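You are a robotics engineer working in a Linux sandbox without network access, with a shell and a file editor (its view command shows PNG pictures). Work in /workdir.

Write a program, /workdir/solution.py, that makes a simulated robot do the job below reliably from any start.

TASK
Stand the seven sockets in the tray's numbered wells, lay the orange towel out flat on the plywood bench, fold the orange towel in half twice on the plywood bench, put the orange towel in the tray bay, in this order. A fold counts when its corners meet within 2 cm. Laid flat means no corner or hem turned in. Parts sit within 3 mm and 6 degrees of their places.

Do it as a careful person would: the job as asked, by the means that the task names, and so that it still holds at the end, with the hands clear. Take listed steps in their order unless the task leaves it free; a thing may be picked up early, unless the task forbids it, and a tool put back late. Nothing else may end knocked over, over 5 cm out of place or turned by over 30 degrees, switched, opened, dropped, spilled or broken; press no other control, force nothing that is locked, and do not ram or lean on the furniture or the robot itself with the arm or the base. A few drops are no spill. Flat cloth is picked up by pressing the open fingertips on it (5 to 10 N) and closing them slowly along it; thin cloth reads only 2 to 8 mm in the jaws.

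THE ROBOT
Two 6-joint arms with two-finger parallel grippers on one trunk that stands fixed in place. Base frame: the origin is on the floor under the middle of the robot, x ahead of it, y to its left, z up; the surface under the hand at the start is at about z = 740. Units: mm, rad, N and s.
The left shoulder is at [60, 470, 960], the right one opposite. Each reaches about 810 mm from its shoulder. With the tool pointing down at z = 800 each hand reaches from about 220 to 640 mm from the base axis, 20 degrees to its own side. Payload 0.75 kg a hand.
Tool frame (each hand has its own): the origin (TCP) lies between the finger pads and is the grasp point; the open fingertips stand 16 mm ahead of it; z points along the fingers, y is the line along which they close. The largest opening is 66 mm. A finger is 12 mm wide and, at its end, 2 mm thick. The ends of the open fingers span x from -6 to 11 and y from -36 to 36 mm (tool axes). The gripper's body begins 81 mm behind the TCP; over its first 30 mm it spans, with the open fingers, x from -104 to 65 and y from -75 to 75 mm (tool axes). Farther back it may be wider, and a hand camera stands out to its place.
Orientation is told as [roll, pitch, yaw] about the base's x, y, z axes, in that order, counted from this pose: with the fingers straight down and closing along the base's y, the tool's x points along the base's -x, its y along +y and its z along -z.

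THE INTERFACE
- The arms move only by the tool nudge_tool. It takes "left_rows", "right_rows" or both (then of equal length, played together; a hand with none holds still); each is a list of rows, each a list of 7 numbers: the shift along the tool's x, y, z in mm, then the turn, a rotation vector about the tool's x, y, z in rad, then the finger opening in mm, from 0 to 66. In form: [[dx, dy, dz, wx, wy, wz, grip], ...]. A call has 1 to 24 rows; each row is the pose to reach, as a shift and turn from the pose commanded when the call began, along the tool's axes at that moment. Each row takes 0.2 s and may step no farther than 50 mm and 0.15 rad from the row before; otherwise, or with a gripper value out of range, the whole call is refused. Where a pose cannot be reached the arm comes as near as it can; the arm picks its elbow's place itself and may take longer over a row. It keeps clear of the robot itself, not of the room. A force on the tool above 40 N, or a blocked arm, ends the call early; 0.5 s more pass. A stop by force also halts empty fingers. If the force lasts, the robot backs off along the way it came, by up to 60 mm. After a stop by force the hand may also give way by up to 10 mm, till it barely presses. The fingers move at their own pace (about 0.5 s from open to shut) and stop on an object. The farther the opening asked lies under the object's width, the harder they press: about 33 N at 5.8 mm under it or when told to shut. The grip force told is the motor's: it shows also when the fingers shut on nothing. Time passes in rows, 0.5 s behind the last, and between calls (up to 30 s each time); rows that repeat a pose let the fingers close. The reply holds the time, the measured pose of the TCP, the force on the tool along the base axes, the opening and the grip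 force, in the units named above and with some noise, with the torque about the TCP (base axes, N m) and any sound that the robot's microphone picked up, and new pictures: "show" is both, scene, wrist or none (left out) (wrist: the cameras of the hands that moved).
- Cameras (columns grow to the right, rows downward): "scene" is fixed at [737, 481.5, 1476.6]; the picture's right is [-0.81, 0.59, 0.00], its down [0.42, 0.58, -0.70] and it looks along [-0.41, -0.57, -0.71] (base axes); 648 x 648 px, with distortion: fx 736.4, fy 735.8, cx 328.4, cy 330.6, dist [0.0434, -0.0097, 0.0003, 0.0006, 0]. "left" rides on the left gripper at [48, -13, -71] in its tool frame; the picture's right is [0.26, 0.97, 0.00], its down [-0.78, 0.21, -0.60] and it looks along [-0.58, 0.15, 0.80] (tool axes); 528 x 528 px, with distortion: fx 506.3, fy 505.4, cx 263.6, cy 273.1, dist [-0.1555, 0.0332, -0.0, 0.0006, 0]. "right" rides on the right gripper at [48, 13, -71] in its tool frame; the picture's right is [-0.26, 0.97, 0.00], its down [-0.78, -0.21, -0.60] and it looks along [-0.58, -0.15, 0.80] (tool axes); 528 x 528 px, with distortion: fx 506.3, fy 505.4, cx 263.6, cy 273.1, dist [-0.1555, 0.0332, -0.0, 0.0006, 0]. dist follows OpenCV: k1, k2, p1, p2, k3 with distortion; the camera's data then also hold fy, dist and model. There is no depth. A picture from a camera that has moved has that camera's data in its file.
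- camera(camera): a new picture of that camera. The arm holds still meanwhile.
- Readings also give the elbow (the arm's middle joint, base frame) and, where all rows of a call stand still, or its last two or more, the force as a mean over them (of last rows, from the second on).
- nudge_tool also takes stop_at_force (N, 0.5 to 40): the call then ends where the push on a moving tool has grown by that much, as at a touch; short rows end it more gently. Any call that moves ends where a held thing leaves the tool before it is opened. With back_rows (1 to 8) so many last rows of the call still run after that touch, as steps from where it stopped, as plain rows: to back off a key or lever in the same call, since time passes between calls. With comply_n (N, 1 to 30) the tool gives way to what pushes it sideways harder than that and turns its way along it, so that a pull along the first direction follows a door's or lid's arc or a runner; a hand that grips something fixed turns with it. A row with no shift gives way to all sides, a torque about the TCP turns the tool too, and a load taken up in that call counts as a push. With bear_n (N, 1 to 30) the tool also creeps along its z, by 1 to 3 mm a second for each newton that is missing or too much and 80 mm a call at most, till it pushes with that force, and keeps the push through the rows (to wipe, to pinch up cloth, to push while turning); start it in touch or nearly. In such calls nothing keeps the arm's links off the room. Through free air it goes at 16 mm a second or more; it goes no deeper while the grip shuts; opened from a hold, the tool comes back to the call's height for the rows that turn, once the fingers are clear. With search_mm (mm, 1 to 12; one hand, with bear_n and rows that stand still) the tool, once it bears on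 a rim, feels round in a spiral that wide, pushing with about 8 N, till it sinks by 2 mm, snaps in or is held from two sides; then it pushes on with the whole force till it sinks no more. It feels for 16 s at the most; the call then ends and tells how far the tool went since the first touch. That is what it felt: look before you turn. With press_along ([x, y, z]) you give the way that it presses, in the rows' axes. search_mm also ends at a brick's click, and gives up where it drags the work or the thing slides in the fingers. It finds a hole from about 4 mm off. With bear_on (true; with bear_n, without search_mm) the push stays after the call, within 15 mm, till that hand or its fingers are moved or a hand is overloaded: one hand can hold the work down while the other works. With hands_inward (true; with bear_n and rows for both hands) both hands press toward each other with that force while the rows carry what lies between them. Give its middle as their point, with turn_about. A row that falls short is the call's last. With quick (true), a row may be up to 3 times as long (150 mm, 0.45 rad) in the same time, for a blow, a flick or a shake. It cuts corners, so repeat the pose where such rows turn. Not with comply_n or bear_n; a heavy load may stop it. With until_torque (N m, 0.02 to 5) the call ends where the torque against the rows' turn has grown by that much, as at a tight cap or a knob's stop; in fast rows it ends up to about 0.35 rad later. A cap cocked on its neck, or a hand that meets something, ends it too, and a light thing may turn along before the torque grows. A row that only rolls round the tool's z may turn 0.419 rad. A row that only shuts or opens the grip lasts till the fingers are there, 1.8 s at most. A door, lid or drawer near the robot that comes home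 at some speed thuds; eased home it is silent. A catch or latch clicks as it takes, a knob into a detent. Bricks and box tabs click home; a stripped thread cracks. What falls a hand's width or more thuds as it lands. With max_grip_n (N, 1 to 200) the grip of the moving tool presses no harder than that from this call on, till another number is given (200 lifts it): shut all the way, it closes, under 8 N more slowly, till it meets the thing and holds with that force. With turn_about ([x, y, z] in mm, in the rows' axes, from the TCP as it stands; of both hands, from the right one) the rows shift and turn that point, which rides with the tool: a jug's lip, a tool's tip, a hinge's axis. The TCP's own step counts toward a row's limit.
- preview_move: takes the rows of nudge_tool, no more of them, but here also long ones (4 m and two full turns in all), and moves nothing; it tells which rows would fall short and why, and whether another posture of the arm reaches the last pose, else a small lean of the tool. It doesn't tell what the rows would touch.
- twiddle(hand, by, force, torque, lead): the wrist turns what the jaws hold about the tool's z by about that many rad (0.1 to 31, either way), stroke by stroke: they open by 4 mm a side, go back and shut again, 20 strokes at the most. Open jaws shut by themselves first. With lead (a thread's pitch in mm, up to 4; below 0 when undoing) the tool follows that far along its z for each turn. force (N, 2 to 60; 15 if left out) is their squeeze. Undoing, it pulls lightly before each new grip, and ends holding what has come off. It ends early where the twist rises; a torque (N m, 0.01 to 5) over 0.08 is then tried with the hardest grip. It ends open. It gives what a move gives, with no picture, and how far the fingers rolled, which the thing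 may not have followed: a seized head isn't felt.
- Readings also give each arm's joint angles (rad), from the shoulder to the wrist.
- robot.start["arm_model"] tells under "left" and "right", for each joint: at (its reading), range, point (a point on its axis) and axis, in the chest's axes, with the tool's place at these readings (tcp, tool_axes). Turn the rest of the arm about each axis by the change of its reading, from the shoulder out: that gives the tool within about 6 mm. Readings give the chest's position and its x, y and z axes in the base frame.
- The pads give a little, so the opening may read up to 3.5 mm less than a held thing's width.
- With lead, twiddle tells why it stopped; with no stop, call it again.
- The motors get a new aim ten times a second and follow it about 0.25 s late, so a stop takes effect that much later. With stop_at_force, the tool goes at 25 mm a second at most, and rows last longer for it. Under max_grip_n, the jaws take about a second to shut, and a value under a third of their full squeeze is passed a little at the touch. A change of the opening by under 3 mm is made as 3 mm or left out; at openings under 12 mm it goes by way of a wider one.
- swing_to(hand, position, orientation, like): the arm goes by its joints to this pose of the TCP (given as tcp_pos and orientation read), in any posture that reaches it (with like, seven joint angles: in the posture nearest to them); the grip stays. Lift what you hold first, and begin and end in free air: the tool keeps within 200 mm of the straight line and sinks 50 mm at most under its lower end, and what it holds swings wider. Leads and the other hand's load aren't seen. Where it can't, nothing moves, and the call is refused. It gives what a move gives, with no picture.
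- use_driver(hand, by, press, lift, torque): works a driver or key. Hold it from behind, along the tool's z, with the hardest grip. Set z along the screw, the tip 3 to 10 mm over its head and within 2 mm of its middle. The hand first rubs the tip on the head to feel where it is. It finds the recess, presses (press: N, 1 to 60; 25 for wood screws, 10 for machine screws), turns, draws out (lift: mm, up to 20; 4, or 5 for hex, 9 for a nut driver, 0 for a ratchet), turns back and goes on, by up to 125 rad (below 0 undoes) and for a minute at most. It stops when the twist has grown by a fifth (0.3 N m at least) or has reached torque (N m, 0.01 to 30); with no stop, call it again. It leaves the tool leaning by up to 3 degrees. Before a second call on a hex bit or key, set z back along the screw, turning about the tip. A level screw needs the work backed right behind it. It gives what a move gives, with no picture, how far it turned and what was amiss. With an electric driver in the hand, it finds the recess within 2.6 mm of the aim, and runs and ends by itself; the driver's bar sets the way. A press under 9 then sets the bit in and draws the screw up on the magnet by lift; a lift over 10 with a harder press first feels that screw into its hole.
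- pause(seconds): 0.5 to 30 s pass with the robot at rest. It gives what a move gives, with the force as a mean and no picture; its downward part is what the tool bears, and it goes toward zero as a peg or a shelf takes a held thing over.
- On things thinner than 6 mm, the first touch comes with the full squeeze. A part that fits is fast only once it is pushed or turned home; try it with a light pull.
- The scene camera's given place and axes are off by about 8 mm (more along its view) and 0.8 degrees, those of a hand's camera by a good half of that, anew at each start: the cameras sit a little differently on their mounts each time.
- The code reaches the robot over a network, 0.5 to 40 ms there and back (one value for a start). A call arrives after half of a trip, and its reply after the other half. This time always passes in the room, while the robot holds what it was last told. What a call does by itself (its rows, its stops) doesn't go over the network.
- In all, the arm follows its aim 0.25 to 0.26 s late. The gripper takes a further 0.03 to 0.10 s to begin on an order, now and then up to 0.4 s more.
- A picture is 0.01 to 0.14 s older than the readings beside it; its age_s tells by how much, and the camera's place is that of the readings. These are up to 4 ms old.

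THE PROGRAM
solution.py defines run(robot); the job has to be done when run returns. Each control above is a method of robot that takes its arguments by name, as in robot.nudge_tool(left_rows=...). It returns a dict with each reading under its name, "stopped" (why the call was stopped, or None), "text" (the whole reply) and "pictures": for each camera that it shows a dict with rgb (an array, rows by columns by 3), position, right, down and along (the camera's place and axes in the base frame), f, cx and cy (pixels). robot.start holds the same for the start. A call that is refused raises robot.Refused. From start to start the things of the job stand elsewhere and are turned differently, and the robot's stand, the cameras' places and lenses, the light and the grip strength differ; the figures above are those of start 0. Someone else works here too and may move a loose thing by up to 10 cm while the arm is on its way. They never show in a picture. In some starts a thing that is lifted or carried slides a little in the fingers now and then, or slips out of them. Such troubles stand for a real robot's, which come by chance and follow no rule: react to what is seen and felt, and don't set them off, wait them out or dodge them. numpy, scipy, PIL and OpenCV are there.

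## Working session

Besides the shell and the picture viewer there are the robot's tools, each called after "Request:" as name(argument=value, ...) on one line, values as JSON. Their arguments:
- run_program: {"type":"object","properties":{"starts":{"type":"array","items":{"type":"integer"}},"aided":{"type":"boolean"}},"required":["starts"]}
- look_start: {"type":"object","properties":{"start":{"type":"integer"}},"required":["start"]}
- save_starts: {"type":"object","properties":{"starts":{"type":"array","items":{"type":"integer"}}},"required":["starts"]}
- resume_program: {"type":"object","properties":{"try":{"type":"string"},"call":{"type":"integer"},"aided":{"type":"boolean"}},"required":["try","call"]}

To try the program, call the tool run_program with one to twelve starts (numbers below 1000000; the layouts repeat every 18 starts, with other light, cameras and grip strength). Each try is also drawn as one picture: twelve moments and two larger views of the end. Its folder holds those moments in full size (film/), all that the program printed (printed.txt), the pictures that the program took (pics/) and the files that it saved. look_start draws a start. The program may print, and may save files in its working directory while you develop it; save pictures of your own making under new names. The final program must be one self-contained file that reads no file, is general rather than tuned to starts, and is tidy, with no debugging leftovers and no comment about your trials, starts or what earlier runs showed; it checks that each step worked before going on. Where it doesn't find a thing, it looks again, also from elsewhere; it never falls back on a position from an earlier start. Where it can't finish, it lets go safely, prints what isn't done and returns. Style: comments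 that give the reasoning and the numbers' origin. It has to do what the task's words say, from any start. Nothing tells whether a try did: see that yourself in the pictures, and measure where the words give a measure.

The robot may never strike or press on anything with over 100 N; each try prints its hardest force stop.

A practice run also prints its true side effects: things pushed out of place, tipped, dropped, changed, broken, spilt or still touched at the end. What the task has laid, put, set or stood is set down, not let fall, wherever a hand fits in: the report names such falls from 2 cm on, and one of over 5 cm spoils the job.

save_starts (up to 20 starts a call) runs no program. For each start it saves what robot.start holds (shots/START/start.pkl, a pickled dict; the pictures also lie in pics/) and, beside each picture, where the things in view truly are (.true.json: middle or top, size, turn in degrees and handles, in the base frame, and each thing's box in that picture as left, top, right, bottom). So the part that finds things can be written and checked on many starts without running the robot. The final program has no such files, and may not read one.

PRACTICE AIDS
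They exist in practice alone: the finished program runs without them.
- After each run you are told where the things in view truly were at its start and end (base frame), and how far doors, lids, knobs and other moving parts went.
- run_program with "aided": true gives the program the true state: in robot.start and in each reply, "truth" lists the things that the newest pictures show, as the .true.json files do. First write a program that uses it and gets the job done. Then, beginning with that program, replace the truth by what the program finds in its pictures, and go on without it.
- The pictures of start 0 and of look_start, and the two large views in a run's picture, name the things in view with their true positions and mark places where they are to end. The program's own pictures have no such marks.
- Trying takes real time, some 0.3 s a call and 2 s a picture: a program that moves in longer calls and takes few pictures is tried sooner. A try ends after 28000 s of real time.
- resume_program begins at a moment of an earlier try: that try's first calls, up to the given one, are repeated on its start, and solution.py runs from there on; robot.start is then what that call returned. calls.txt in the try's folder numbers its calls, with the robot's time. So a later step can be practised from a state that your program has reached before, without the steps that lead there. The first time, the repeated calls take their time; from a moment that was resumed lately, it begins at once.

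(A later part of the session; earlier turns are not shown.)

```bash
cd /workdir; sed -n 1,530p src/e_sockets.py
```

```text
# ======================================================================================
# Sockets
# ======================================================================================

# Outer diameter and height of each size, measured in pictures; a well is 1.8 mm wider.
DIAMETER = dict(zip(SIZES, (16.2, 18.8, 21.7, 24.7, 27.5, 31.1, 34.5)))
HEIGHT = dict(zip(SIZES, (37.0, 38.0, 39.0, 40.0, 42.0, 43.0, 45.0)))
DRIVE = {size: 9.5 if size < 17 else 12.7 for size in SIZES}
CHAMFER, WELL_DEPTH = 1.0, 14.2
# Fingertips over the socket's foot. A deep grasp keeps the socket from pivoting on the pads,
# and still brings it to within 4 mm of the well's floor.
GRASP_HEIGHT = 12.0
TRAVEL = BENCH + 70.0       # clears seated sockets (53 mm over the bench) and the heap of cloth
SURE = 0.52                 # edge agreement: sockets reach 0.6 to 0.8, clutter 0.4
FAIR = 0.44                 # the flanks of a fallen socket mirror the bench, so it reaches less,
FAINT = 0.3                 # and less still from the side, where neither of its ends shows


class Socket:
    """A socket's size and pose: the middle of its foot, and axes whose z points to its mouth."""

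    def __init__(self, size, foot, axes=np.eye(3), score=0.0):
        self.size, self.foot, self.axes, self.score = size, np.array(foot, float), axes, score
        self.radius, self.height = DIAMETER[size] / 2, HEIGHT[size]

    @classmethod
    def lying(cls, size, ground, towards):
        """A socket on its side over a point of the ground, with its mouth towards a bearing."""
        axes = turn(towards * UP) @ turn(np.pi / 2 * Y_AXIS)
        return cls(size, ground + DIAMETER[size] / 2 * UP - HEIGHT[size] / 2 * axes[:, 2], axes)

    @property
    def top(self):
        return self.foot + self.height * self.axes[:, 2]

    @property
    def middle(self):
        return (self.foot + self.top) / 2

    @property
    def fallen(self):
        return self.tilt > 0.8

    @property
    def tilt(self):
        return float(np.arccos(np.clip(self.axes[2, 2], -1, 1)))

    def body(self):
        """Points round the foot and the mouth."""
        ring = self.radius * np.array([heading(angle) for angle in np.arange(12) * np.pi / 6]) @ self.axes.T
        return np.vstack([self.foot + ring, self.top + ring])

    def distance(self, points):
        """How far points lie outside the socket."""
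        local = (points - self.foot) @ self.axes
        return np.maximum(np.linalg.norm(local[..., :2], axis=-1) - self.radius,
                          np.abs(local[..., 2] - self.height / 2) - self.height / 2)

    def grasp(self, yaw, lean):
        """The tool's pose, with yaw and lean in the socket's own axes, that centres it on the pads."""
        axes = tool_axes(yaw, lean)
        ahead = np.clip(11 * np.tan(lean) - 1.5, 7 - self.radius, self.radius - 7)
        tip = (GRASP_HEIGHT + 7 * np.sin(abs(lean))) * UP + ahead * heading(yaw)
        return self.foot + self.axes @ (tip - TIP * axes[:, 2]), self.axes @ axes

    def carried(self, old, new):
        """This socket after the hand that holds it has gone from one pose to another."""
        spin = new[1] @ old[1].T
        return Socket(self.size, new[0] + spin @ (self.foot - old[0]), spin @ self.axes, self.score)

    def outline(self, eye):
        """The edges that show from eye, about the middle of the mouth: points and directions."""
        r, h, c = self.radius, self.height, CHAMFER
        sight = self.axes.T @ (eye - self.top)
        angle = np.arange(36) * np.pi / 18
        out, along = np.c_[np.cos(angle), np.sin(angle), 0 * angle], np.c_[-np.sin(angle), np.cos(angle), 0 * angle]
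        near = out @ sight > r
        edges = [(r * out - c * UP, along, (out + UP) @ sight > r), (r * out - h * UP, along, near | (sight[2] < -h))]
        if not -h < sight[2] < 0:       # an end shows: the mouth's hexagon, or the square drive in the foot
            z, flats, width = (0, 6, self.size) if sight[2] > 0 else (-h, 4, DRIVE[self.size])
            flat, slide = np.divmod((np.arange(36) + 0.5) * flats / 36, 1)
            side = np.c_[-np.sin(flat * 2 * np.pi / flats), np.cos(flat * 2 * np.pi / flats), 0 * flat]
            hole = width / 2 * (np.cross(side, UP) + 6 / flats * (slide[:, None] - 0.5) * side)
            edges += [((r - c) * out + z * UP, along, ...), (hole + z * UP, side, ...)]
        if norm(sight[:2]) > 1.5 * r:
            for graze in np.array([-1, 1]) * np.arccos(r / norm(sight[:2])):
                line = r * heading(bearing(sight) + graze) - np.linspace(0.15, 0.95, 9)[:, None] * h * UP
                edges.append((line, np.tile(UP, (9, 1)), ...))
        return tuple(np.vstack([edge[k][edge[2]] for edge in edges]) @ self.axes.T for k in (0, 1))

    def gleams(self, view):
        """True if the rim round the mouth shows as bright grey steel, unlike wood or an empty well.

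        Against the picture's median, steel has under 0.5 of the warmth and over 0.75 of the blue;
        an empty well, whose edges fit nearly as well, has over 0.8 and under 0.5.
        """
        ring = np.array([[heading(k * np.pi / 12) for k in range(24)]]) @ self.axes.T
        rim, seen = view.resample(self.top + (self.radius - CHAMFER + 0.55 * self.size) / 2 * ring)
        if seen.sum() < 6:
            return False
        (red, _, blue), (usual_red, _, usual_blue) = (np.median(rgb + 8.0, 0) for rgb in (rim[seen], view.rgb[view.free][::50]))
        return np.log(red / blue) < 0.65 * np.log(usual_red / usual_blue) and blue > 0.6 * usual_blue

    def fitted(self, view, shifts, turns=(), blurs=(0.8, 0.55, 0.4, 0.28, 0.25, 0.25), count=300):
        """The pose nearby whose edges run best along those in the picture.

        shifts and turns list the ways in which the pose is unsure, each as long as the doubt.
        Polished steel mirrors its surroundings, so only the edges' direction counts, not their
        sign. The search draws poses at random and closes in on the best (cross-entropy method),
        in a picture blurred by fewer millimetres in each round.
        """
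        random = np.random.default_rng(0)
        ways = np.array([[*shift, 0, 0, 0] for shift in shifts] + [[0, 0, 0, *spin] for spin in turns])
        mean, spread, socket = np.zeros(len(ways) + 1), np.diag([1.0] * len(ways) + [0.6]), self
        for blur in blurs:
            points, along = socket.outline(view.pos)
            draws = random.normal(size=(count, len(mean))) @ spread.T
            draws[0] = 0
            steps = draws[:, :-1] @ ways + np.outer(draws[:, -1], np.r_[0, 0, 0, socket.axes[:, 2]])
            spins = Rotation.from_rotvec(steps[:, 3:]).as_matrix()
            # Only the hole shows a turn about the axis; the silhouette must not turn with it.
            tilts = Rotation.from_rotvec(draws[:, :-1] @ ways[:, 3:]).as_matrix()
            inner = (np.linalg.norm(np.cross(points, socket.axes[:, 2]), axis=1) < self.radius - CHAMFER - 0.01)[None, :, None]
            moved, ahead = (np.where(inner, p @ spins.swapaxes(1, 2), p @ tilts.swapaxes(1, 2))
                            + socket.top + steps[:, None, :3] for p in (points, points + 0.3 * along))
            pixels = blur * view.focal[0] / norm(self.top - view.pos)
            scores = view.agreement(moved, ahead, 2 ** (np.clip(round(2 * np.log2(pixels)), -1, 6) / 2))
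            order = np.argsort(0.002 * ((mean + draws)[:, :-1] ** 2).sum(1) - scores)[:count // 10]
            weights = np.linspace(1, 0.1, len(order)) ** 2
            best = np.average(draws[order], 0, weights)
            spread = np.linalg.cholesky(1.2 * np.cov(draws[order].T, aweights=weights) + 0.04 * spread @ spread.T)
            mean, step = mean + best, np.average(steps[order], 0, weights)
            axes = turn(step[3:]) @ socket.axes
            socket = Socket(self.size, socket.top + step[:3] - self.height * axes[:, 2], axes, scores[order[0]])
        return socket


def spot_standing(view, tray, near, reach, sizes):
    """The upright sockets of these sizes round a point; on the tray only if that point is.

    Rings of each size are tried all over the picture, rectified at the height of the mouths;
    the best places are then fitted with the whole outline of the sizes that come into question.
    """
    grid, level = Grid(near[:2] - reach, near[:2] + reach, 0.8), tray.ground(near) + HEIGHT[17]
    flat = view.rectified(grid, level)
    edges = flat.edges(1.2) * flat.free
    offset = (np.indices((53, 53)).T - 26) @ [1, 1j] * grid.step
    scores = []
    for size in SIZES:
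        rings = sum(np.exp(-((np.abs(offset) - radius) / 0.9) ** 2) for radius in (DIAMETER[size] / 2 - 0.3, 0.53 * size))
        kernel = rings * np.exp(2j * np.angle(offset)) / rings.sum()
        scores.append(sum(cv2.filter2D(part(edges).astype(np.float32), -1, part(kernel)) for part in (np.real, np.imag)))
    found = []
    for index in peaks(np.max(scores, 0) * ((tray.distance(grid.points(level)) > 4) | (tray.distance(near) < 0)), 10, 0.25)[:10]:
        pixel, likely = view.project(at(grid.place(index), level)), SIZES[np.argmax([score[index] for score in scores])]
        guesses = [Socket(size, at(view.hit(pixel, z + HEIGHT[size]), z))
                   for size in sizes if size >= likely - 3 for z in BENCH + np.array([0, TRAY_FLOOR, TRAY_ROW_TOP])]
        fits = [guess.fitted(view, np.diag([1, 1, 0.5]), count=200) for guess in guesses if tray.ground(guess.foot) == guess.foot[2]]
        found += sorted((fit for fit in fits if fit.score > SURE and fit.gleams(view)), key=lambda fit: -fit.score)[:1]
    return found


def fit_lying(view, tray, size, middle, towards):
    """A socket lying about along a bearing, fitted with its mouth at the one end and at the other."""
    guesses = (Socket.lying(size, at(middle, tray.ground(middle)), towards + k * np.pi) for k in (0, 1))
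    return [guess.fitted(view, np.diag([2.5, 2.5, 0.5]), [0.08 * UP], (1.2, 0.8, 0.55, 0.4, 0.28, 0.25), 200) for guess in guesses]


def spot_lying(view, tray, near, reach, sizes):
    """The fallen sockets of these sizes round a point: patches of grey steel on the warm wood."""
    grid = Grid(near[:2] - reach, near[:2] + reach, 1.0)
    points, (red, _, blue) = grid.points(BENCH + 14), cv2.split(cv2.GaussianBlur(view.rgb.astype(np.float32), (0, 0), 1.0) + 8)
    warmth, seen = view.resample(points, np.log(red / blue))
    seen &= tray.local(points)[..., 0] > -255
    labels, count = ndimage.label(ndimage.binary_opening(seen & (warmth < 0.55 * np.median(warmth[seen])), iterations=3))
    found = []
    for label in range(1, count + 1):
        patch = points[labels == label]
        middle, sides, angle = cv2.minAreaRect(patch[:, :2].astype(np.float32))
        likely = sorted((size for size in sizes if 0.5 < len(patch) / (DIAMETER[size] * HEIGHT[size]) < 1.6),
                        key=lambda size: abs(DIAMETER[size] - min(sides)))
        fits = [fit for size in likely[:3] for k in (0, 1) if 28 < sides[k] < 62
                for fit in fit_lying(view, tray, size, at(middle, BENCH), np.radians(angle + 90 * k))]
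        dbg("   patch", np.round(middle), np.round(sides), [(f.size, round(float(f.score), 2)) for f in fits]) if fits else None  #DBG
        found += sorted((fit for fit in fits if fit.score > FAIR), key=lambda fit: -fit.score)[:1]
    return found


class SocketWork(Cell):
    """Finds the sockets and stands each in its well."""

    def __init__(self, robot):
        super().__init__(robot)
        self.loose = []         # sockets known to be outside their wells
        self.seated = set()     # sizes seen standing in their wells
        self.cloth = []         # points of the bench seen covered by the towel
        self.mirages = []       # places that turned out to hold no socket that can be taken

    def in_well(self, size):
        return Socket(size, self.tray.well(size) - WELL_DEPTH * UP)

    def obstacles(self, without=None):
        return [s for s in self.loose if s is not without] + [self.in_well(size) for size in self.seated]

    def unseated(self):
        return sorted(set(SIZES) - self.seated)

    # ---- finding ----

    def remember(self, sockets):
        """Note sightings; of two at one place, the surer stands. A size may be one off until seen close."""
        for socket in sockets:
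            refuted = sum(norm(socket.middle - place) < 10 for place in self.mirages)
            rivals = [s for s in self.loose if norm(s.middle - socket.middle) < 15 or (s.fallen and s.size == socket.size)]
            if (refuted < 1 + 2 * (socket.score > 0.62)
                    and all(norm((self.tray.well(size) - socket.foot)[:2]) > 15 for size in self.seated)
                    and all((not socket.fallen, socket.score) > (not s.fallen, s.score) for s in rivals)):
                self.loose = [s for s in self.loose if s not in rivals] + [socket]

    def shows_seated(self, view, size):
        """True if the picture shows the socket standing on the floor of its well, 14 mm under the rim."""
        wanted = self.in_well(size)
        seen = wanted.fitted(view, np.diag([1.5, 1.5, 2]), 0.03 * np.eye(3)[:2])
        dbg("check", size, seen.score, seen.top - wanted.top, np.degrees(seen.tilt))  #DBG
        return seen.score > SURE and norm(seen.top - wanted.top) < 6 and seen.gleams(view)

    def review_wells(self):
        """Look along the row: find the tray anew, and see which sockets stand in their wells."""
        known, self.seated = self.seated, set()
        for y in (-60, 60, -120, 120):
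            arm = self.look_down(self.tray.place(WELL_X, y, 40), 300)
            if arm:
                view = self.look(arm)
                fitted, _, agree = snap_to_tray(view, self.tray, 120, known)
                moved = tray_as_seen(self.tray, view, fitted, self.tray.well(17))
                dbg("review", agree, moved.well(17) - self.tray.well(17))  #DBG
                if agree > 60 and norm(moved.well(17) - self.tray.well(17)) > 6:
                    self.tray = moved
                self.seated |= {size for size in self.unseated() if self.shows_seated(view, size)}
            if y > 0 and self.seated >= known:
                return

    def survey(self, first=None):
        """Look down on the bench, place after place, until all loose sockets are found."""
        strip = [self.tray.place(-170, y, 30) for y in (130, -30, -190, -350)]
        wider = [self.tray.place(x, y, 30) for x, y in ((-190, 270), (-200, 50), (-200, -110), (-20, 70), (-20, -70), (-60, -260),
                                                        (-150, -480), (-30, 230), (80, -260), (60, -450))]
        self.loose, self.cloth, views = [], [], []
        for target in ([] if first is None else [at(first, BENCH + 30)]) + strip + wider:
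            arm = self.look_down(target, 330)
            if arm:
                views.append((self.look(arm), target))
                view = views[-1][0]
                self.remember(spot_standing(view, self.tray, target, 190, self.unseated()))
< truncated lines 255-268 >
...et as seen from beyond its ends, or None if it is no longer there."""
        line, lead, fits = bearing(socket.axes[:, 2]), 0.0, []
        for towards in sorted((line, line + np.pi), key=lambda angle: -np.cos(angle)):
            arm = self.look_down(socket.middle, 260, unit(heading(towards) - UP))
            if arm and abs(lead) < 0.06:
                view = self.look(arm)
                seen = fit_lying(view, self.tray, socket.size, socket.middle, line)
                dbg("mouth", socket.size, [round(float(f.score), 2) for f in seen], unit(view.pos - socket.middle) @ heading(line))  #DBG
                if max(fit.score for fit in seen) > FAIR:
                    lead, fits = lead + seen[0].score - seen[1].score, seen
            if abs(lead) > 0.06:
                break
        return fits[int(lead < 0)] if fits else None

    def close_look(self, arm, socket):
        """The socket as seen from just behind the grasp, or None if it is no longer there."""
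        view = self.look(arm)
        if socket.fallen:
            seen = [socket.fitted(view, np.diag([2, 2, 0.5]), [0.04 * UP], (1.2, 0.8, 0.55, 0.4, 0.28))]
        else:
            seen = spot_standing(view, self.tray, socket.foot, 45, self.unseated())
        return max((s for s in seen if norm(s.foot - socket.foot) < 12 and s.score > FAINT), key=lambda s: s.score, default=None)

    # ---- planning ----

    def best_grasp(self, arm, socket, lean, spare, others):
        """Cost and pose of the roomiest grasp with this lean; a fallen socket leaves one yaw only."""
        best = (np.inf, None)
        for yaw in [bearing(socket.axes.T @ UP * -lean)] if socket.fallen else np.arange(48) * np.pi / 24:
            pos, axes = socket.grasp(yaw, lean)
            if arm.reaches(pos, axes) and arm.reaches(pos + 70 * UP, axes, 10):
                cost = 0.5 * abs(arm.angles(pos, axes)[5])
                if cost < best[0]:
                    room = self.clearance((pos, axes), 2 * socket.radius + spare, others, self.cloth)
                    best = min(best, (cost + 0.12 * max(8 - room, 0) ** 2, (pos, axes)), key=lambda option: option[0])
        return best

    def plan(self, socket, goal):
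        """The cheapest way to make socket into goal: cost, arm, and the tool's pose at both.

        The hand's body clears the bench up to a lean of 0.85 rad, just enough to right a fallen
        socket: it is taken leaning from its mouth's side, and stood up leaning the other way.
        """
        others, best = self.obstacles(socket), (np.inf, None, None, None)
        leans = np.arange(0, 0.61, 0.1)
        if socket.fallen:
            leans = np.outer((1.57, 1.35, 1.1) if goal.fallen else (0.82,), (1, -1)).ravel()
        for lean in leans:
            for arm in self.arms:
                # Leant by over 0.4 rad, the camera sees a held socket from the side and misjudges its tilt.
                cost = 8 * (abs(lean) - leans[0]) ** 2 + 60 * max(lean - 0.4, 0) * (not socket.fallen)
                start = self.best_grasp(arm, socket, lean, 14, others) if cost < best[0] else (np.inf, None)
                if cost + start[0] < best[0]:
                    end = self.best_grasp(arm, goal, lean, 10, others)
                    best = min(best, (cost + start[0] + end[0], arm, start[1], end[1]), key=lambda option: option[0])
        return best

    def free_places(self, socket):
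        """Places on the bench with room for the socket, those between the arms first."""
        places = [self.tray.place(x, y - self.tray.pos[1], 0) for y in sorted(range(-250, 251, 25), key=abs) for x in (-190, -215, -160)]
        return [place for place in places if self.tray.distance(place) > 40
                and all(s.distance(place + 10 * UP) > 42 for s in self.obstacles(socket))
                and np.linalg.norm(np.reshape(self.cloth, (-1, 3)) - place, axis=1).min(initial=99) > 35]

    def stopover(self, socket):
        """A pose on the free bench that the socket can be given, and from which it can go on."""
        places = self.free_places(socket)
        steps = [(Socket(socket.size, place), self.in_well(socket.size)) for place in places]
        if socket.fallen:
            steps += [(Socket.lying(socket.size, place, k * np.pi / 4), Socket(socket.size, place)) for place in places for k in range(8)]
        loose, self.loose = self.loose, [s for s in self.loose if s is not socket]
        goal = next((goal for limit in (4, 6) for goal, then in steps
                     if self.plan(socket, goal)[0] < limit and self.plan(goal, then)[0] < limit), None)
        self.loose = loose
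        return goal

    def next_step(self, socket):
        """The socket's next pose, and plan's way to it."""
        goal = self.in_well(socket.size)
        way = (np.inf, None, None, None) if socket.fallen else self.plan(socket, goal)
        stop = self.stopover(socket) if way[0] > 6 else None
        return (stop, self.plan(socket, stop)) if stop else (goal, way)

    # ---- handling ----

    def pick(self, arm, socket, pose):
        """Grasp the socket. Returns it if the fingers' gap fits its size (the pads give by about 0.6 mm)."""
        miss = self.creep(arm, pose, pose[1][:, 2], (42, 22, 8, 0), grip=2 * socket.radius + 14)
        for _ in range(2):
            if norm(miss) > 2.5:
                miss = self.creep(arm, pose, UP, (0,))
        dbg("pick miss", miss)  #DBG
        if norm(miss) < 5:
            self.set_grip(arm, 0, rows=2)
            size = min(SIZES, key=lambda size: abs(DIAMETER[size] - 0.6 - arm.gap)) if socket.fallen else socket.size
            if abs(DIAMETER[size] - 0.6 - arm.gap) < 1.4:
                return Socket(size, socket.foot, socket.axes)
        self.let_go(arm, 2 * socket.radius + 14)
        return None

    def let_go(self, arm, opening):
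        """Open the fingers and draw them back along their length."""
        self.set_grip(arm, opening, rows=2)
        pos, axes = arm.goal
        self.move(arm, (pos + axes[:, 2] * 70 / axes[2, 2], axes), step=18)

    def look_in_hand(self, arm, expected):
        """Measure how the socket sits in the fingers. Returns it, or None, and the picture."""
        view, (x, y, z) = self.look(arm), arm.pose[1].T
        bare = view.placed(view.pos, view.axes)
        bare.free = np.ones_like(view.free)
        held = expected.fitted(bare, [2 * x, 1.5 * y, 2 * z], [0.03 * x, 0.06 * y])
        if held.score < 0.6:        # it may have slid or pivoted on the pads
            guesses = [Socket(held.size, arm.tip + turn(pivot * y) @ (expected.foot - arm.tip) + slide * z, turn(pivot * y) @ expected.axes)
                       for slide in (-4, 0, 5, 10, 15) for pivot in (-0.4, -0.2, 0, 0.2, 0.4)]
            slid = max((guess.fitted(bare, [3 * x, y, 3 * z], [0.03 * x, 0.1 * y], (1.2, 0.8, 0.55, 0.4, 0.28), 200)
                        for guess in guesses), key=lambda fit: fit.score)
            held = slid if slid.score > held.score + 0.1 else held
        held = held.fitted(bare, [0.5 * x, 0.4 * y, 0.5 * z], [0.012 * x, 0.02 * y], (0.28, 0.25, 0.2, 0.2))
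        dbg("in hand", held.score, "foot", arm.pose[1].T @ (held.foot - arm.tip), "change", arm.pose[1].T @ (held.foot - expected.foot), np.degrees(held.tilt))  #DBG
        return held if held.score > FAIR else None, view

    def follow_tray(self, view, hidden):
        """Correct the tray's place by a close picture, if that shows enough of its edges."""
        for socket in hidden:
            view.hide(socket.body(), 4)
        fitted, _, agree = fit_to_tray(view, self.tray, (14, 9, 6, 4, 3), [0.002, 0.002, 0.012, 3, 3, 0.5])
        dbg("tray", agree)  #DBG
        if agree >= 14:
            self.tray = tray_as_seen(self.tray, view, fitted, self.tray.well(hidden[0].size))

    def sink(self, arm, held, axes):
        """Feel the held socket into its well with the tool turned to axes; True once it is in.

        Every move leaves the wrist about a millimetre off, which is all the play there is. So
        the foot is kept pressed on the rim by some 3 N (the arm yields 1 mm to a newton) and
        steered by the readings, in a widening spiral, until it sinks. Harder, it would pivot
        between the pads or drag the tray.
        """
        well, (pos, now) = self.tray.well(held.size), arm.pose
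        hold = now.T @ (held.foot - pos)
        enough = min(WELL_DEPTH, (axes @ (TIP * UP - hold))[2] - 5.5 * abs(axes[2, 0])) - 3
        self.creep(arm, (well + 2 * UP - axes @ hold, axes), -UP, (32, 18, 8, 3, 0))
        lag, push, last = (arm.goal[0] - arm.pose[0])[2], 3.0, -np.inf
        for step in range(18):
            pos, now = arm.pose
            miss = well - pos - now @ hold
            dbg("   sink", step, miss)  #DBG
            if miss[2] > enough:
                return True
            if miss[2] > 2:     # inside: the wall steers, and only its friction has to be overcome
                push, steer = push + 1.5 if miss[2] < last + 1 else 3.5, 0.3 * miss
            else:
                push, steer = 3.0, 0.8 * (miss + 0.16 * max(step - 5, 0) * heading(2.0 * step))
            if push > 9:
                break
            last = miss[2]
            self.play({arm: [(at(arm.goal[0] + steer, pos[2] + lag - push), arm.goal[1])]})
        return False

    def seat(self, arm, held, pose):
        """Bring the held socket over its well and stand it there. Returns it if it is still held."""
        axes = pose[1]
        for _ in range(3):
            hold = arm.pose[1].T @ (held.foot - arm.pose[0])
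            # Looking from behind the grasp shows the well's rim beside the socket's foot.
            over = self.tray.well(held.size) - axes @ hold + axes[:, 2] * (TRAVEL - 3 - BENCH - TRAY_ROW_TOP) / axes[2, 2]
            before = arm.pose
            self.move(arm, (at(arm.goal[0], max(arm.goal[0][2], over[2] + 8)), arm.goal[1]), (over + 8 * UP, axes), (over, axes), step=30)
            if arm.gap < held.radius:
                return None
            held = held.carried(before, arm.pose)
            seen, view = self.look_in_hand(arm, held)
            if seen is None:
                break
            self.follow_tray(view, [seen] + self.obstacles())
            before = arm.pose
            axes = turn(np.cross(seen.axes[:, 2], UP)) @ before[1]
            if self.sink(arm, seen, axes):
                return self.let_go(arm, 2 * held.radius + 10)
            held = seen.carried(before, arm.pose)
        return held

    def set_down(self, arm, held, goal, pose):
        """Put the held socket on the bench. False if it is lost on the way."""
        before = arm.pose
        over = pose[0] + (TRAVEL - BENCH) * UP
        self.move(arm, (at(arm.goal[0], max(arm.goal[0][2], over[2])), arm.goal[1]), (over, pose[1]), step=30)
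        if arm.gap < held.radius:
            return False
        held = self.look_in_hand(arm, held.carried(before, arm.pose))[0] or held.carried(before, arm.pose)
        axes = turn(np.cross(held.axes[:, 2], goal.axes[:, 2])) @ arm.pose[1]
        miss = self.creep(arm, (goal.foot - axes @ arm.pose[1].T @ (held.foot - arm.pose[0]), axes), -UP, (30, 12, 3, -2))
        dbg("set down", miss, arm.force)  #DBG
        self.let_go(arm, 2 * held.radius + 14)
        self.loose.append(goal)
        return True

    def put_back(self, arm, held, taken):
        """Stand a socket that will not go into its well on the nearest free place.

        If the hand can do that nowhere, it returns to the pose in which the socket was taken.
        """
        for place in sorted(self.free_places(held), key=lambda place: norm(place - held.foot)):
            for spin in (0, 0.5, -0.5, 1, -1):
                goal = Socket(held.size, place, turn(spin * UP) @ turn(np.cross(held.axes[:, 2], UP)) @ held.axes)
                pose = (place + goal.axes @ held.axes.T @ (arm.pose[0] - held.foot), goal.axes @ held.axes.T @ arm.pose[1])
                if arm.reaches(*pose) and self.clearance(pose, 2 * held.radius + 14, self.obstacles()) > 3:
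                    return self.set_down(arm, held, goal, pose)
        self.travel(arm, (taken[0] + 25 * UP, taken[1]))
        self.move(arm, taken, step=8, stop_at_force=8)
        self.let_go(arm, 2 * held.radius + 14)

    def transfer(self, socket):
        """Take one socket a step nearer to its well. False if things are not as believed."""
        self.loose.remove(socket)
        seen = self.find_mouth(socket) if socket.fallen else socket
        for _ in range(3):
            goal, (_, arm, start, end) = self.next_step(seen) if seen else (None, [None] * 4)
            if arm is None:
                self.mirages.append(socket.middle)
                return False
            socket = seen
            dbg("TRANSFER", socket.size, socket.foot, socket.axes[:, 2], "to", goal.foot, goal.axes[:, 2], arm.name)  #DBG
            self.park(self.other(arm))
            self.travel(arm, (start[0] + start[1][:, 2] * 62 / start[1][2, 2], start[1]), grip=OPEN)
            seen = self.close_look(arm, socket)
            dbg("close", seen and (seen.size, seen.foot - socket.foot, seen.score))  #DBG
            if seen and seen.size == socket.size and norm(seen.foot - socket.foot) < 4:
                break
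        else:
            return False
        held = self.pick(arm, seen, (start[0] + at(seen.middle - socket.middle, 0), start[1]))
        if held is None:
            return False
        if self.tray.distance(goal.foot) > 0:
            goal = Socket.lying(held.size, at(goal.middle, BENCH), bearing(goal.axes[:, 2])) if goal.fallen else Socket(held.size, goal.foot)
            return self.set_down(arm, held, goal, end)
        taken = arm.pose
        held = self.seat(arm, held, end)
        if held and arm.gap > held.radius:
            self.put_back(arm, held, taken)
        elif arm.grip > 0:
            self.set_grip(arm, OPEN)
            self.seated |= {size for size in [seen.size] if self.shows_seated(self.look(arm), size)}
        return seen.size in self.seated

    def stand_sockets(self):
        self.survey()
        for _ in range(4 * len(SIZES)):
            # The roomiest first: each one gone makes room for the rest. Fallen ones need the most.
            socket = min((s for s in self.loose if s.size not in self.seated), default=None,
                         key=lambda s: 1e3 if s.fallen else min(self.plan(s, self.in_well(s.size))[0], 1e4))
            if socket is None or not self.transfer(socket):
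                self.review_wells()
                if not self.unseated():
                    return
                self.survey(socket and socket.middle)
                if not self.loose:
                    if socket is None and not self.mirages:
                        break
                    self.mirages = []       # one of them may have been a socket after all
        raise Stuck(f"sockets not in their wells: {self.unseated()}")
```

```bash
cd /workdir; cat src/c_tray.py; cat dev/harness.py; ls src
```

```text
# ======================================================================================
# The tray, and calibration on it
# ======================================================================================

# The tray, measured in pictures. Its frame lies on the bench under its middle, with x from
# the row of wells to the bay and y towards the smallest well.
SIZES = (11, 13, 15, 17, 19, 22, 24)
TRAY_HALF = np.array([135.0, 145.0])
TRAY_WALL_TOP, TRAY_ROW_TOP, TRAY_FLOOR, TRAY_WALL = 40.0, 22.2, 8.0, 8.0
TRAY_ROW_END, WELL_X, LABEL_X = -77.0, -99.0, -126.0
BAY_X, BAY_HALF = 25.0, np.array([101.5, 137.0])
WELL_Y = dict(zip(SIZES, (120.7, 89.55, 55.5, 18.5, -21.5, -64.65, -111.25)))
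WELL_RADIUS = dict(zip(SIZES, (8.8, 10.1, 11.6, 13.1, 14.6, 16.3, 18.0)))


class Tray:
    """Where the tray stands."""

    def __init__(self, x, y, yaw):
        self.pos, self.yaw, self.axes = np.array([x, y, BENCH]), yaw, turn(yaw * UP)

    def place(self, *local):
        return self.pos + self.axes @ np.array(local, float)

    def local(self, points):
        return (np.asarray(points) - self.pos) @ self.axes

    def well(self, size):
        return self.place(WELL_X, WELL_Y[size], TRAY_ROW_TOP)

    def distance(self, points):
        """How far points lie outside the tray, seen from above (below 0: inside)."""
        over = np.abs((np.asarray(points)[..., :2] - self.pos[:2]) @ self.axes[:2, :2]) - TRAY_HALF
        return np.linalg.norm(np.maximum(over, 0), axis=-1) + np.minimum(over.max(-1), 0)

    def ground(self, point):
        """The height at which a thing rests: on the bench, in the bay or a well, or on the row."""
        if self.distance(point) > 0:
            return BENCH
        sunk = self.local(point)[0] > TRAY_ROW_END or any(norm((self.well(size) - point)[:2]) < 5 for size in SIZES)
        return BENCH + (TRAY_FLOOR if sunk else TRAY_ROW_TOP)

    def corners(self):
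        return np.array([self.place(x * TRAY_HALF[0], y * TRAY_HALF[1], z * (TRAY_WALL_TOP if x > 0 else TRAY_ROW_TOP))
                         for x in (-1, 1) for y in (-1, 1) for z in (0, 1)]
                        + [self.place(TRAY_ROW_END, y * TRAY_HALF[1], TRAY_WALL_TOP) for y in (-1, 1)])

    def rims(self, sizes, count=24):
        outline = Outline()
        for size in sizes:
            outline.circle(self.well(size), WELL_RADIUS[size], count)
        return outline

    def silhouette(self, eye):
        """The tray's edges against the bench: a side's foot if the side shows, else its top."""
        (x, y), eye, outline = TRAY_HALF, self.local(eye), Outline()
        sides = [((-x, -y), (-x, y), (1, 0), TRAY_ROW_TOP, 30), ((x, -y), (x, y), (-1, 0), TRAY_WALL_TOP, 30)]
        for s in (-1, 1):
            sides += [((-x, s * y), (TRAY_ROW_END - 10, s * y), (0, -s), TRAY_ROW_TOP, 6),
                      ((TRAY_ROW_END, s * y), (x, s * y), (0, -s), TRAY_WALL_TOP, 22)]
        for a, b, inward, top, count in sides:
            z = 0.0 if (eye[:2] - a) @ inward < 0 else top
            outline.line(self.place(*a, z), self.place(*b, z), self.axes @ at(inward, 0), count, 0.04)
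        return outline


def match_row(view, near, reach, yaws, scales=(1.0,), filled=()):
    """Search a rectified picture for the dark wells and the white numbers beside them.

    Returns the three best matches, each as its score, the tray and the scale it appears at:
    the row also resembles itself when shifted by one well.
    """
    grid = Grid(near[:2] - reach - 162, near[:2] + reach + 162, 1.5)
    grey, seen = view.resample(grid.points(BENCH + TRAY_ROW_TOP), np.log(view.grey() + 0.15))
    seen = seen.astype(np.float32)
    grey = seen * (grey - cv2.GaussianBlur(grey * seen, (0, 0), 9) / (cv2.GaussianBlur(seen, (0, 0), 9) + 1e-3))
    grey = np.clip(grey, -0.6, 0.6)
    half = int(160 / grid.step)
    trials, scores = [(yaw, scale) for yaw in yaws for scale in scales], []
    for yaw, scale in trials:
        pattern = np.zeros((2 * half + 1, 2 * half + 1), np.float32)
        for size in SIZES:
            radius = WELL_RADIUS[size]
            spots = [] if size in filled else [(WELL_X, radius + 5, 0.7), (WELL_X, radius, -1.0)]
            for x, spot, value in spots + [(LABEL_X, 10, -0.5), (LABEL_X, 6, 1.5)]:
                i, j, _ = 16 * (half + turn(yaw * UP) @ [x - WELL_X, WELL_Y[size], 0] * scale / grid.step)
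                cv2.circle(pattern, (int(j), int(i)), int(16 * spot * scale / grid.step), value, -1, cv2.LINE_8, 4)
        scores.append(cv2.matchTemplate(grey, pattern, cv2.TM_CCORR) / np.abs(pattern).sum())
    best, which, matches = np.max(scores, 0), np.argmax(scores, 0), []
    for index in peaks(best, int(18 / grid.step))[:3]:
        yaw, scale = trials[which[index]]
        middle = grid.place(np.add(index, half)) - WELL_X * heading(yaw)[:2]
        matches.append((float(best[index]), Tray(*middle, yaw), scale))
    return matches


def fit_to_tray(view, tray, reaches, spread, wells=SIZES):
    """Move the camera until the tray's edges fall on those in its picture.

    spread is how far the camera may be off, as a turn about the row's middle and a shift.
    Returns the view, the information on these six and the number of edge points that agree.
    """
    grey, redness, pivot = view.grey(), view.redness(), tray.well(17)
    rims, step = tray.rims(wells), np.zeros(6)
    for reach in reaches:
        current = view.moved(step, pivot)
        sides = tray.silhouette(current.pos)
        found = [rims.seek(current, grey, reach), sides.seek(current, redness, reach)]
        good = np.r_[found[0][2] > 0.08, found[1][2] > 0.04]
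        points = np.vstack([rims.points, sides.points])[good]
        pixels, normals = (np.vstack([f[k] for f in found])[good] for k in (0, 1))
        # Edges of hue are softer than the wells' rims and lean towards their darker side.
        trust = np.r_[np.ones(len(rims.points)), np.full(len(sides.points), 0.6)][good]

        def misses(s):
            return ((view.moved(s, pivot).project(points) - pixels) * normals).sum(1) * trust
        step, left, information = robust_fit(misses, step, np.asarray(spread, float), max(reach / 2.5, 1.0))
    return view.moved(step, pivot), information, int((np.abs(left) < 1.0).sum())


def snap_to_tray(view, tray, reach=65, filled=()):
    """fit_to_tray for a camera whose place is known only within some degrees."""
    yaws, here = tray.yaw + np.radians(np.arange(-10, 10.1, 1.25)), tray.place(WELL_X, 0, TRAY_ROW_TOP)
    fits = []
    for _, seen, scale in match_row(view, here, reach, yaws, (0.96, 1.0, 1.04), filled):
        back = turn((tray.yaw - seen.yaw) * UP)
        guess = view.placed(here + back @ (view.pos - seen.place(WELL_X, 0, TRAY_ROW_TOP)) / scale, view.axes @ back.T)
        fits.append(fit_to_tray(guess, tray, (14, 10, 7, 5, 3, 2), [0.06] * 3 + [8.0] * 3, set(SIZES) - set(filled)))
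    return max(fits, key=lambda fit: fit[2])


def tray_as_seen(tray, view, fitted, pivot):
    """The tray, moved so that view sees it (best near pivot) as the fitted camera sees it now."""
    back = view.axes.T @ fitted.axes
    moved = Tray(0, 0, tray.yaw + turn_vector(back)[2])
    moved.pos[:2] = (view.pos + back @ (pivot - fitted.pos) - moved.axes @ tray.local(pivot))[:2]
    return moved


def fit_fingertips(arm, views, opening):
    """Find the camera's place on the hand from the fingers; False if they do not show.

    The black fingers are what stays put while warm-coloured wood passes behind them.
    """
    warmth = cv2.GaussianBlur(np.mean([v.rgb for v in views], 0).astype(np.float32) @ np.float32([1, 0, -0.8]), (0, 0), 1.0)
    dark, light = np.percentile(warmth, [5, 55])
    image = np.clip((warmth - dark) / (0.7 * (light - dark)), 0, 1)
    outline = Outline()
    for s in (-1, 1):
        near, far = np.array([5.2, s * opening / 2, TIP]), np.array([-5.2, s * opening / 2, TIP])
        outline.line(near, far, UP, 12, 0.15)
        outline.line(far, far + [-5.5, 0, -30], -X_AXIS, 12, 0.15)
        outline.line(near, near + [0, s * 10.8, -10], UP, 10, 0.15)
    view = views[0].placed(arm.mount_pos, arm.mount_axes)
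    shifts = 2.0 * (np.indices((23, 23, 23)).reshape(3, -1).T - 11)
    (outer, seen), (inner, _) = (view.resample(outline.points + k * outline.across - shifts[:, None], image) for k in (2, -2))
    shift = shifts[np.argmax(((outer - inner) * seen).mean(1) - 2e-4 * (shifts ** 2).sum(1))]
    for reach in (14, 10, 7, 5, 3):
        pixels, normals, strength = outline.seek(view.placed(arm.mount_pos + shift, view.axes), image, reach)
        good = strength > 0.15

        def misses(s):
            return ((view.project(outline.points - s) - pixels) * normals).sum(1)[good]
        shift, left, _ = robust_fit(misses, shift, np.full(3, 8.0), max(reach / 1.5, 3.0))
    arm.camera_pos = arm.mount_pos + shift
    dbg("fingers", arm.name, shift, (np.abs(left) < 3).sum(), np.median(np.abs(left)))  #DBG
    return (np.abs(left) < 3).sum() >= 42      # more than one finger's worth of the 68 points


def solve_calibration(arms, tray, sightings):
    """Fit both arms' errors and the tray's place to the cameras' places as the tray tells them.

    A sighting is (arm, view as read, view fitted to the tray, information of that fit).
    Returns the tray, and by how many standard deviations each sighting disagrees.
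    """
    count, pivot = len(ERROR_SPREAD), tray.well(17)
    # No constant errors explain a picture better than this: 0.05 degrees and 0.25 mm.
    floor = np.diag(np.repeat([1e-3, 0.25], 3) ** 2)
    prior = np.r_[np.ones(2 * count), 1e-3, 1e-3, 0.1]

    def miss(x, arm, read, fitted):
        model = arm.calibrated(read, x[:-3] * ERROR_SPREAD)
        model = model.moved(np.r_[0, 0, -x[-1] / 100, 0, 0, 0], tray.pos + at(x[-3:-1], 0))
        spin = fitted.axes.T @ model.axes
        return np.r_[turn_vector(spin), fitted.pos - pivot - spin @ (model.pos - at(x[-3:-1], 0) - pivot)]
    x = np.r_[np.concatenate([arm.errors / ERROR_SPREAD for arm in arms]), 0, 0, 0]
    for widths in ((1000, 100, 30, 10), (10, 6, 4, 4)):
        misses, slopes = np.zeros((len(sightings), 6)), np.zeros((len(sightings), 6, len(x)))
        for k, (arm, read, fitted, information) in enumerate(sightings):
            own = np.r_[count * arms.index(arm) + np.arange(count), -3, -2, -1]
            weight = np.linalg.cholesky(np.linalg.inv(np.linalg.inv(information / 4 + 1e-6 * np.eye(6)) + floor)).T
            misses[k] = weight @ miss(x[own], arm, read, fitted)
            for index, step in zip(own, 0.01 * np.eye(len(own))):
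                slopes[k, :, index] = (weight @ miss(x[own] + step, arm, read, fitted) - misses[k]) / 0.01
        left = misses
        for width in widths:        # a bad fit must not sway the rest
            weighted = slopes / (1 + (left ** 2).sum(1) / width ** 2)[:, None, None]
            step = -np.linalg.solve(np.einsum("kij,kil", weighted, slopes) + np.diag(prior),
                                    np.einsum("kij,ki", weighted, misses) + prior * x)
            left = misses + slopes @ step
        x = x + step
    for k, arm in enumerate(arms):
        arm.errors = x[count * k:count * (k + 1)] * ERROR_SPREAD
    return Tray(*(tray.pos[:2] + x[-3:-1]), tray.yaw + x[-1] / 100), np.linalg.norm(left, axis=1)
# ---- development only ----
import pickle, time, os, traceback, sys
np.set_printoptions(precision=1, suppress=True, linewidth=220)
LOG = open('log.txt', 'w'); PICS = []; DEV = {'calls': 0, 'tag': '', 'truth': {}, 't': 0, 'n': {}}
def dbg(*a):
    print(f"[{DEV['calls']} {DEV['t']:.0f}s]", *[f'{x:.2f}' if isinstance(x, float) else x for x in a], file=LOG, flush=True)
def dbg_move(hands, plans, reply, options):
    for arm in plans:
        p, R = arm.pose; g, G = arm.goal
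        dbg('   mv', arm.name[0], 'tip', arm.tip, 'goal-p', g - p, 'rot', np.degrees(turn_vector(G @ R.T)), 'F', arm.force, 'gap', arm.gap,
            reply['stopped'] or '', [l for l in reply['text'].split('\n') if not l.startswith(('left_', 'right_', 'chest', 't:')) and 'joints allow' not in l] or '')
def dbg_img(name, img):
    DEV['k'] = DEV.get('k', 0) + 1
    cv2.imwrite(f"dbg_{DEV['calls']:03d}_{name}.jpg", img[..., ::-1] if img.ndim == 3 else img)
class Spy:
    def __init__(s, robot): s.r = robot; s.start = robot.start; s.Refused = robot.Refused; s.note(robot.start)
    def note(s, res):
        DEV['t'] = res.get('t', DEV['t'])
        for t in res.get('truth', None) or []: DEV['truth'][t['name']] = t
    def __getattr__(s, name):
        def call(**kw):
            res = getattr(s.r, name)(**kw); DEV['calls'] += 1; s.note(res); return res
        return call
def spy_pictures():
    def wrap_(fn, kind):
        def inner(self, *a):
            v = fn(self, *a); DEV['tag'] = sys._getframe(1).f_code.co_name
            cam = a[0].name if a else 'scene'
            PICS.append(dict(call=DEV['calls'], cam=cam, tag=DEV['tag'], png=cv2.imencode('.png', v.rgb, [cv2.IMWRITE_PNG_COMPRESSION, 1])[1], pos=v.pos, axes=v.axes, focal=v.focal, centre=v.centre, dist=v.dist,
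                             free=np.packbits(v.free), truth=dict(DEV['truth']), poses={m.name: (*m.pose, m.gap) for m in self.arms}, tray=self.tray and (*self.tray.pos[:2], self.tray.yaw)))
            return v
        return inner
    Hands.look = wrap_(Hands.look, 'hand'); Hands.look_scene = wrap_(Hands.look_scene, 'scene')
spy_pictures()
def freeze(o):
    if isinstance(o, (Arm, Tray)): return {'__cls__': type(o).__name__, **o.__dict__}
    return o
def thaw(o):
    if isinstance(o, dict) and '__cls__' in o:
        x = object.__new__(globals()[o['__cls__']]); x.__dict__.update({k: v for k, v in o.items() if k != '__cls__'}); return x
    return o
def checkpoint(cell, name):
    st = {k: freeze(v) for k, v in cell.__dict__.items() if k not in ('robot', 'arms') and isinstance(freeze(v), (dict, tuple, list, set, float, int, np.ndarray, type(None))) and k not in ('loose',)}
    try: pickle.dump((DEV['calls'], st, DEV['truth']), open(f'ck_{name}.pkl', 'wb'))
    except Exception as e: dbg('checkpoint failed', e)
    dbg('CHECKPOINT', name, DEV['calls'])
def restore(robot, cls, base=None, call=0):
    import glob
    best, dist = None, 10
    for f in sorted(glob.glob('/workdir/runs/*/ck_*.pkl'), key=os.path.getmtime):
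        n, st, tr = pickle.load(open(f, 'rb'))
        if 'left_tcp_pos' not in robot.start: continue
        d = max(np.abs(st[h]['read'][0] - robot.start[h + '_tcp_pos']).max() for h in ('left', 'right'))
        if d <= dist + 0.01: best, dist = (f, n, st, tr), d
    dbg('match', dist, robot.start.get('t'), robot.start.get('left_tcp_pos'), robot.start.get('right_tcp_pos'))
    if base: best = (base, call, *pickle.load(open(glob.glob(f'/workdir/runs/{base}*/ck_*.pkl')[0], 'rb'))[1:])
    f, n, st, tr = best
    cell = object.__new__(cls); cell.__dict__.update({k: thaw(v) for k, v in st.items()}); cell.robot = robot; cell.arms = (cell.left, cell.right)
    if base:
        for arm in cell.arms: arm.note(robot.start); arm.command = arm.read; arm.grip = 0.0 if arm.gap < 20 else arm.gap
    cell.let_go_at = []
    DEV['calls'] = n; DEV['truth'] = {**tr, **DEV['truth']}; dbg('restored', f)
    return cell
def true_of(cell, name):
    t = DEV['truth'][name]; return t
def shift_of(cell): return at(cell.tray.pos - DEV['truth']['call-out tray']['centre'], 0)
WORDS = dict(zip(SIZES, 'eleven thirteen fifteen seventeen nineteen twenty-two twenty-four'.split()))
def run(robot):
    t0 = time.time()
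    try: experiment(Spy(robot))
    except Exception: print(traceback.format_exc()[-1200:]); dbg(traceback.format_exc())
    finally:
        pickle.dump(PICS, open('views.pkl', 'wb')); dbg('real time', time.time() - t0)
def mine(cell, p):
    """truth frame -> my frame"""
    T = DEV['truth']['call-out tray']['centre']; return cell.tray.place(p[0] - T[0], p[1] - T[1], p[2] - BENCH)
def sock(size): return DEV['truth'][WORDS[size] + ' millimetre socket']
a_geometry.py
b_arm.py
c_tray.py
d_cell.py
e_sockets.py
f_towel.py
```

```bash
cd /workdir; grep -n "class Job" -A3 dev/*.py | head; cat dev/names.py dev/m5.py; grep -n "def report_sockets" -A10 dev/tw.py; sed -n 252,272p src/e_sockets.py; grep -n "look_scene\|scene_place" src/*.py
```

```text
dev/tw.py:35:class Job(SocketWork, TowelWork): pass
dev/tw.py-36-def report_sockets(c):
dev/tw.py-37-    c.look_scene()
dev/tw.py-38-    T = DEV['truth']['call-out tray']; tr = Tray(*T['centre'][:2], np.radians(T['yaw'] + 90))
import sys, dis, builtins, types, re
src=open(sys.argv[1]).read(); code=compile(src,'s','exec')
defined=set(dir(builtins))|{'__file__'}
for i in dis.get_instructions(code):
    if i.opname in('STORE_NAME','STORE_GLOBAL'): defined.add(i.argval)
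def walk(c):
    local={i.argval for i in dis.get_instructions(c) if i.opname=='STORE_NAME'}
    for i in dis.get_instructions(c):
        if i.opname in('LOAD_GLOBAL','LOAD_NAME') and i.argval not in defined|local|{'__name__'}: print('UNDEFINED',i.argval,'in',c.co_name,i.positions.lineno)
    for k in c.co_consts:
        if isinstance(k,types.CodeType): walk(k)
walk(code)
attrs=set(re.findall(r'def (\w+)',src))|set(re.findall(r'self\.(\w+)(?=[^\n]*=)',src))
for a in sorted(set(re.findall(r'\b(?:self|c)\.(\w+)',src))-attrs-{'__dict__'}): print('attr?',a)
from mock import *
for ck in ('047_start115','047_start105','047_start101','047_start91'):
  c=make(X,ck); print(ck,c.tray.pos); c.hems=np.array([45.,45]); RNG[:]=[np.random.default_rng(1)]; pick_params(); DEV['t']=0; n=len(REC)
  script=[(2,22,290,434),(50,30,290,434),(50,38,165,434),(45,28,145,434),(45,28,145,217),(190,-250,145,217)]
  c.scan=lambda near: rect(c,*script.pop(0))
  cs=[(np.array([[50,38],[50,472.]]),np.array([[76,34],[96,468.]])),(np.array([[45,38],[47,472.]]),np.array([[50,29],[44,461.]]))]
  c.strip_corners=lambda sh: cs.pop(0)
  c.look_at_stack=lambda near,a,b,l:(near+5*a+10*b,near)
  S.IDX.update(lower=np.array([0,1]),upper=np.array([3,2]))
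  c.handle_towel(); print(round(DEV['t']),[(r['note'],r.get('part') or r.get('upper') if r['note'] in('st pinched','f1 drawn') else '') for r in REC[n:]])
  for r in REC[n:]:
    if r['note'] in('st pinched','st over','f2 over'): print('   ',r['note'],r['tips'].round().tolist(),[a[:,2].round(2).tolist() for a in r['axes']])
36:def report_sockets(c):
37-    c.look_scene()
38-    T = DEV['truth']['call-out tray']; tr = Tray(*T['centre'][:2], np.radians(T['yaw'] + 90))
39-    out = []
40-    for z in SIZES:
41-        t = sock(z); e = np.array(t['centre']) - (tr.well(z) + (HEIGHT[z] / 2 - WELL_DEPTH) * UP)
42-        out.append(f"{z}:{norm(e):.1f}/{t.get('tilt')}")
43-    dbg('SOCKETS', ' '.join(out), T['centre'], T['yaw'])
44-def next_params():
45-    import json
46-    q = json.load(open('/workdir/dev/queue.json')); P = q.pop(0) if len(q) > 1 else q[0]
                views.append((self.look(arm), target))
                view = views[-1][0]
                self.remember(spot_standing(view, self.tray, target, 190, self.unseated()))
                places = Grid(target - 190, target + 190, 6).points(BENCH + 10)
                orange, seen = view.resample(places, view.orange(self.tray))
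                self.cloth += list(places[seen & (orange > 0.5)])
            # Edges tell a fallen socket's size poorly, so those are sought once the others are known.
            for view, place in views if len(views) >= len(strip) or len(self.obstacles()) == len(SIZES) - 1 else ():
                for socket in self.obstacles():
                    view.hide(socket.body(), 3)
                self.remember(spot_lying(view, self.tray, place, 190, set(SIZES) - {s.size for s in self.obstacles()}))
            dbg("survey", target, [(s.size, s.foot[:2].round(1), round(s.score, 2), int(s.fallen)) for s in self.loose])  #DBG
            if len(self.obstacles()) >= len(SIZES):
                return

    def find_mouth(self, socket):
        """A fallen socket as seen from beyond its ends, or None if it is no longer there."""
        line, lead, fits = bearing(socket.axes[:, 2]), 0.0, []
        for towards in sorted((line, line + np.pi), key=lambda angle: -np.cos(angle)):
            arm = self.look_down(socket.middle, 260, unit(heading(towards) - UP))
            if arm and abs(lead) < 0.06:
src/b_arm.py:156:        self.scene_place = None     # the scene camera's true place and axes, once known
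src/b_arm.py:246:    def look_scene(self):
src/b_arm.py:248:        return view.placed(*self.scene_place) if self.scene_place else view
src/d_cell.py:130:        self.scene_place = (scene.pos, scene.axes)  #DBG
```

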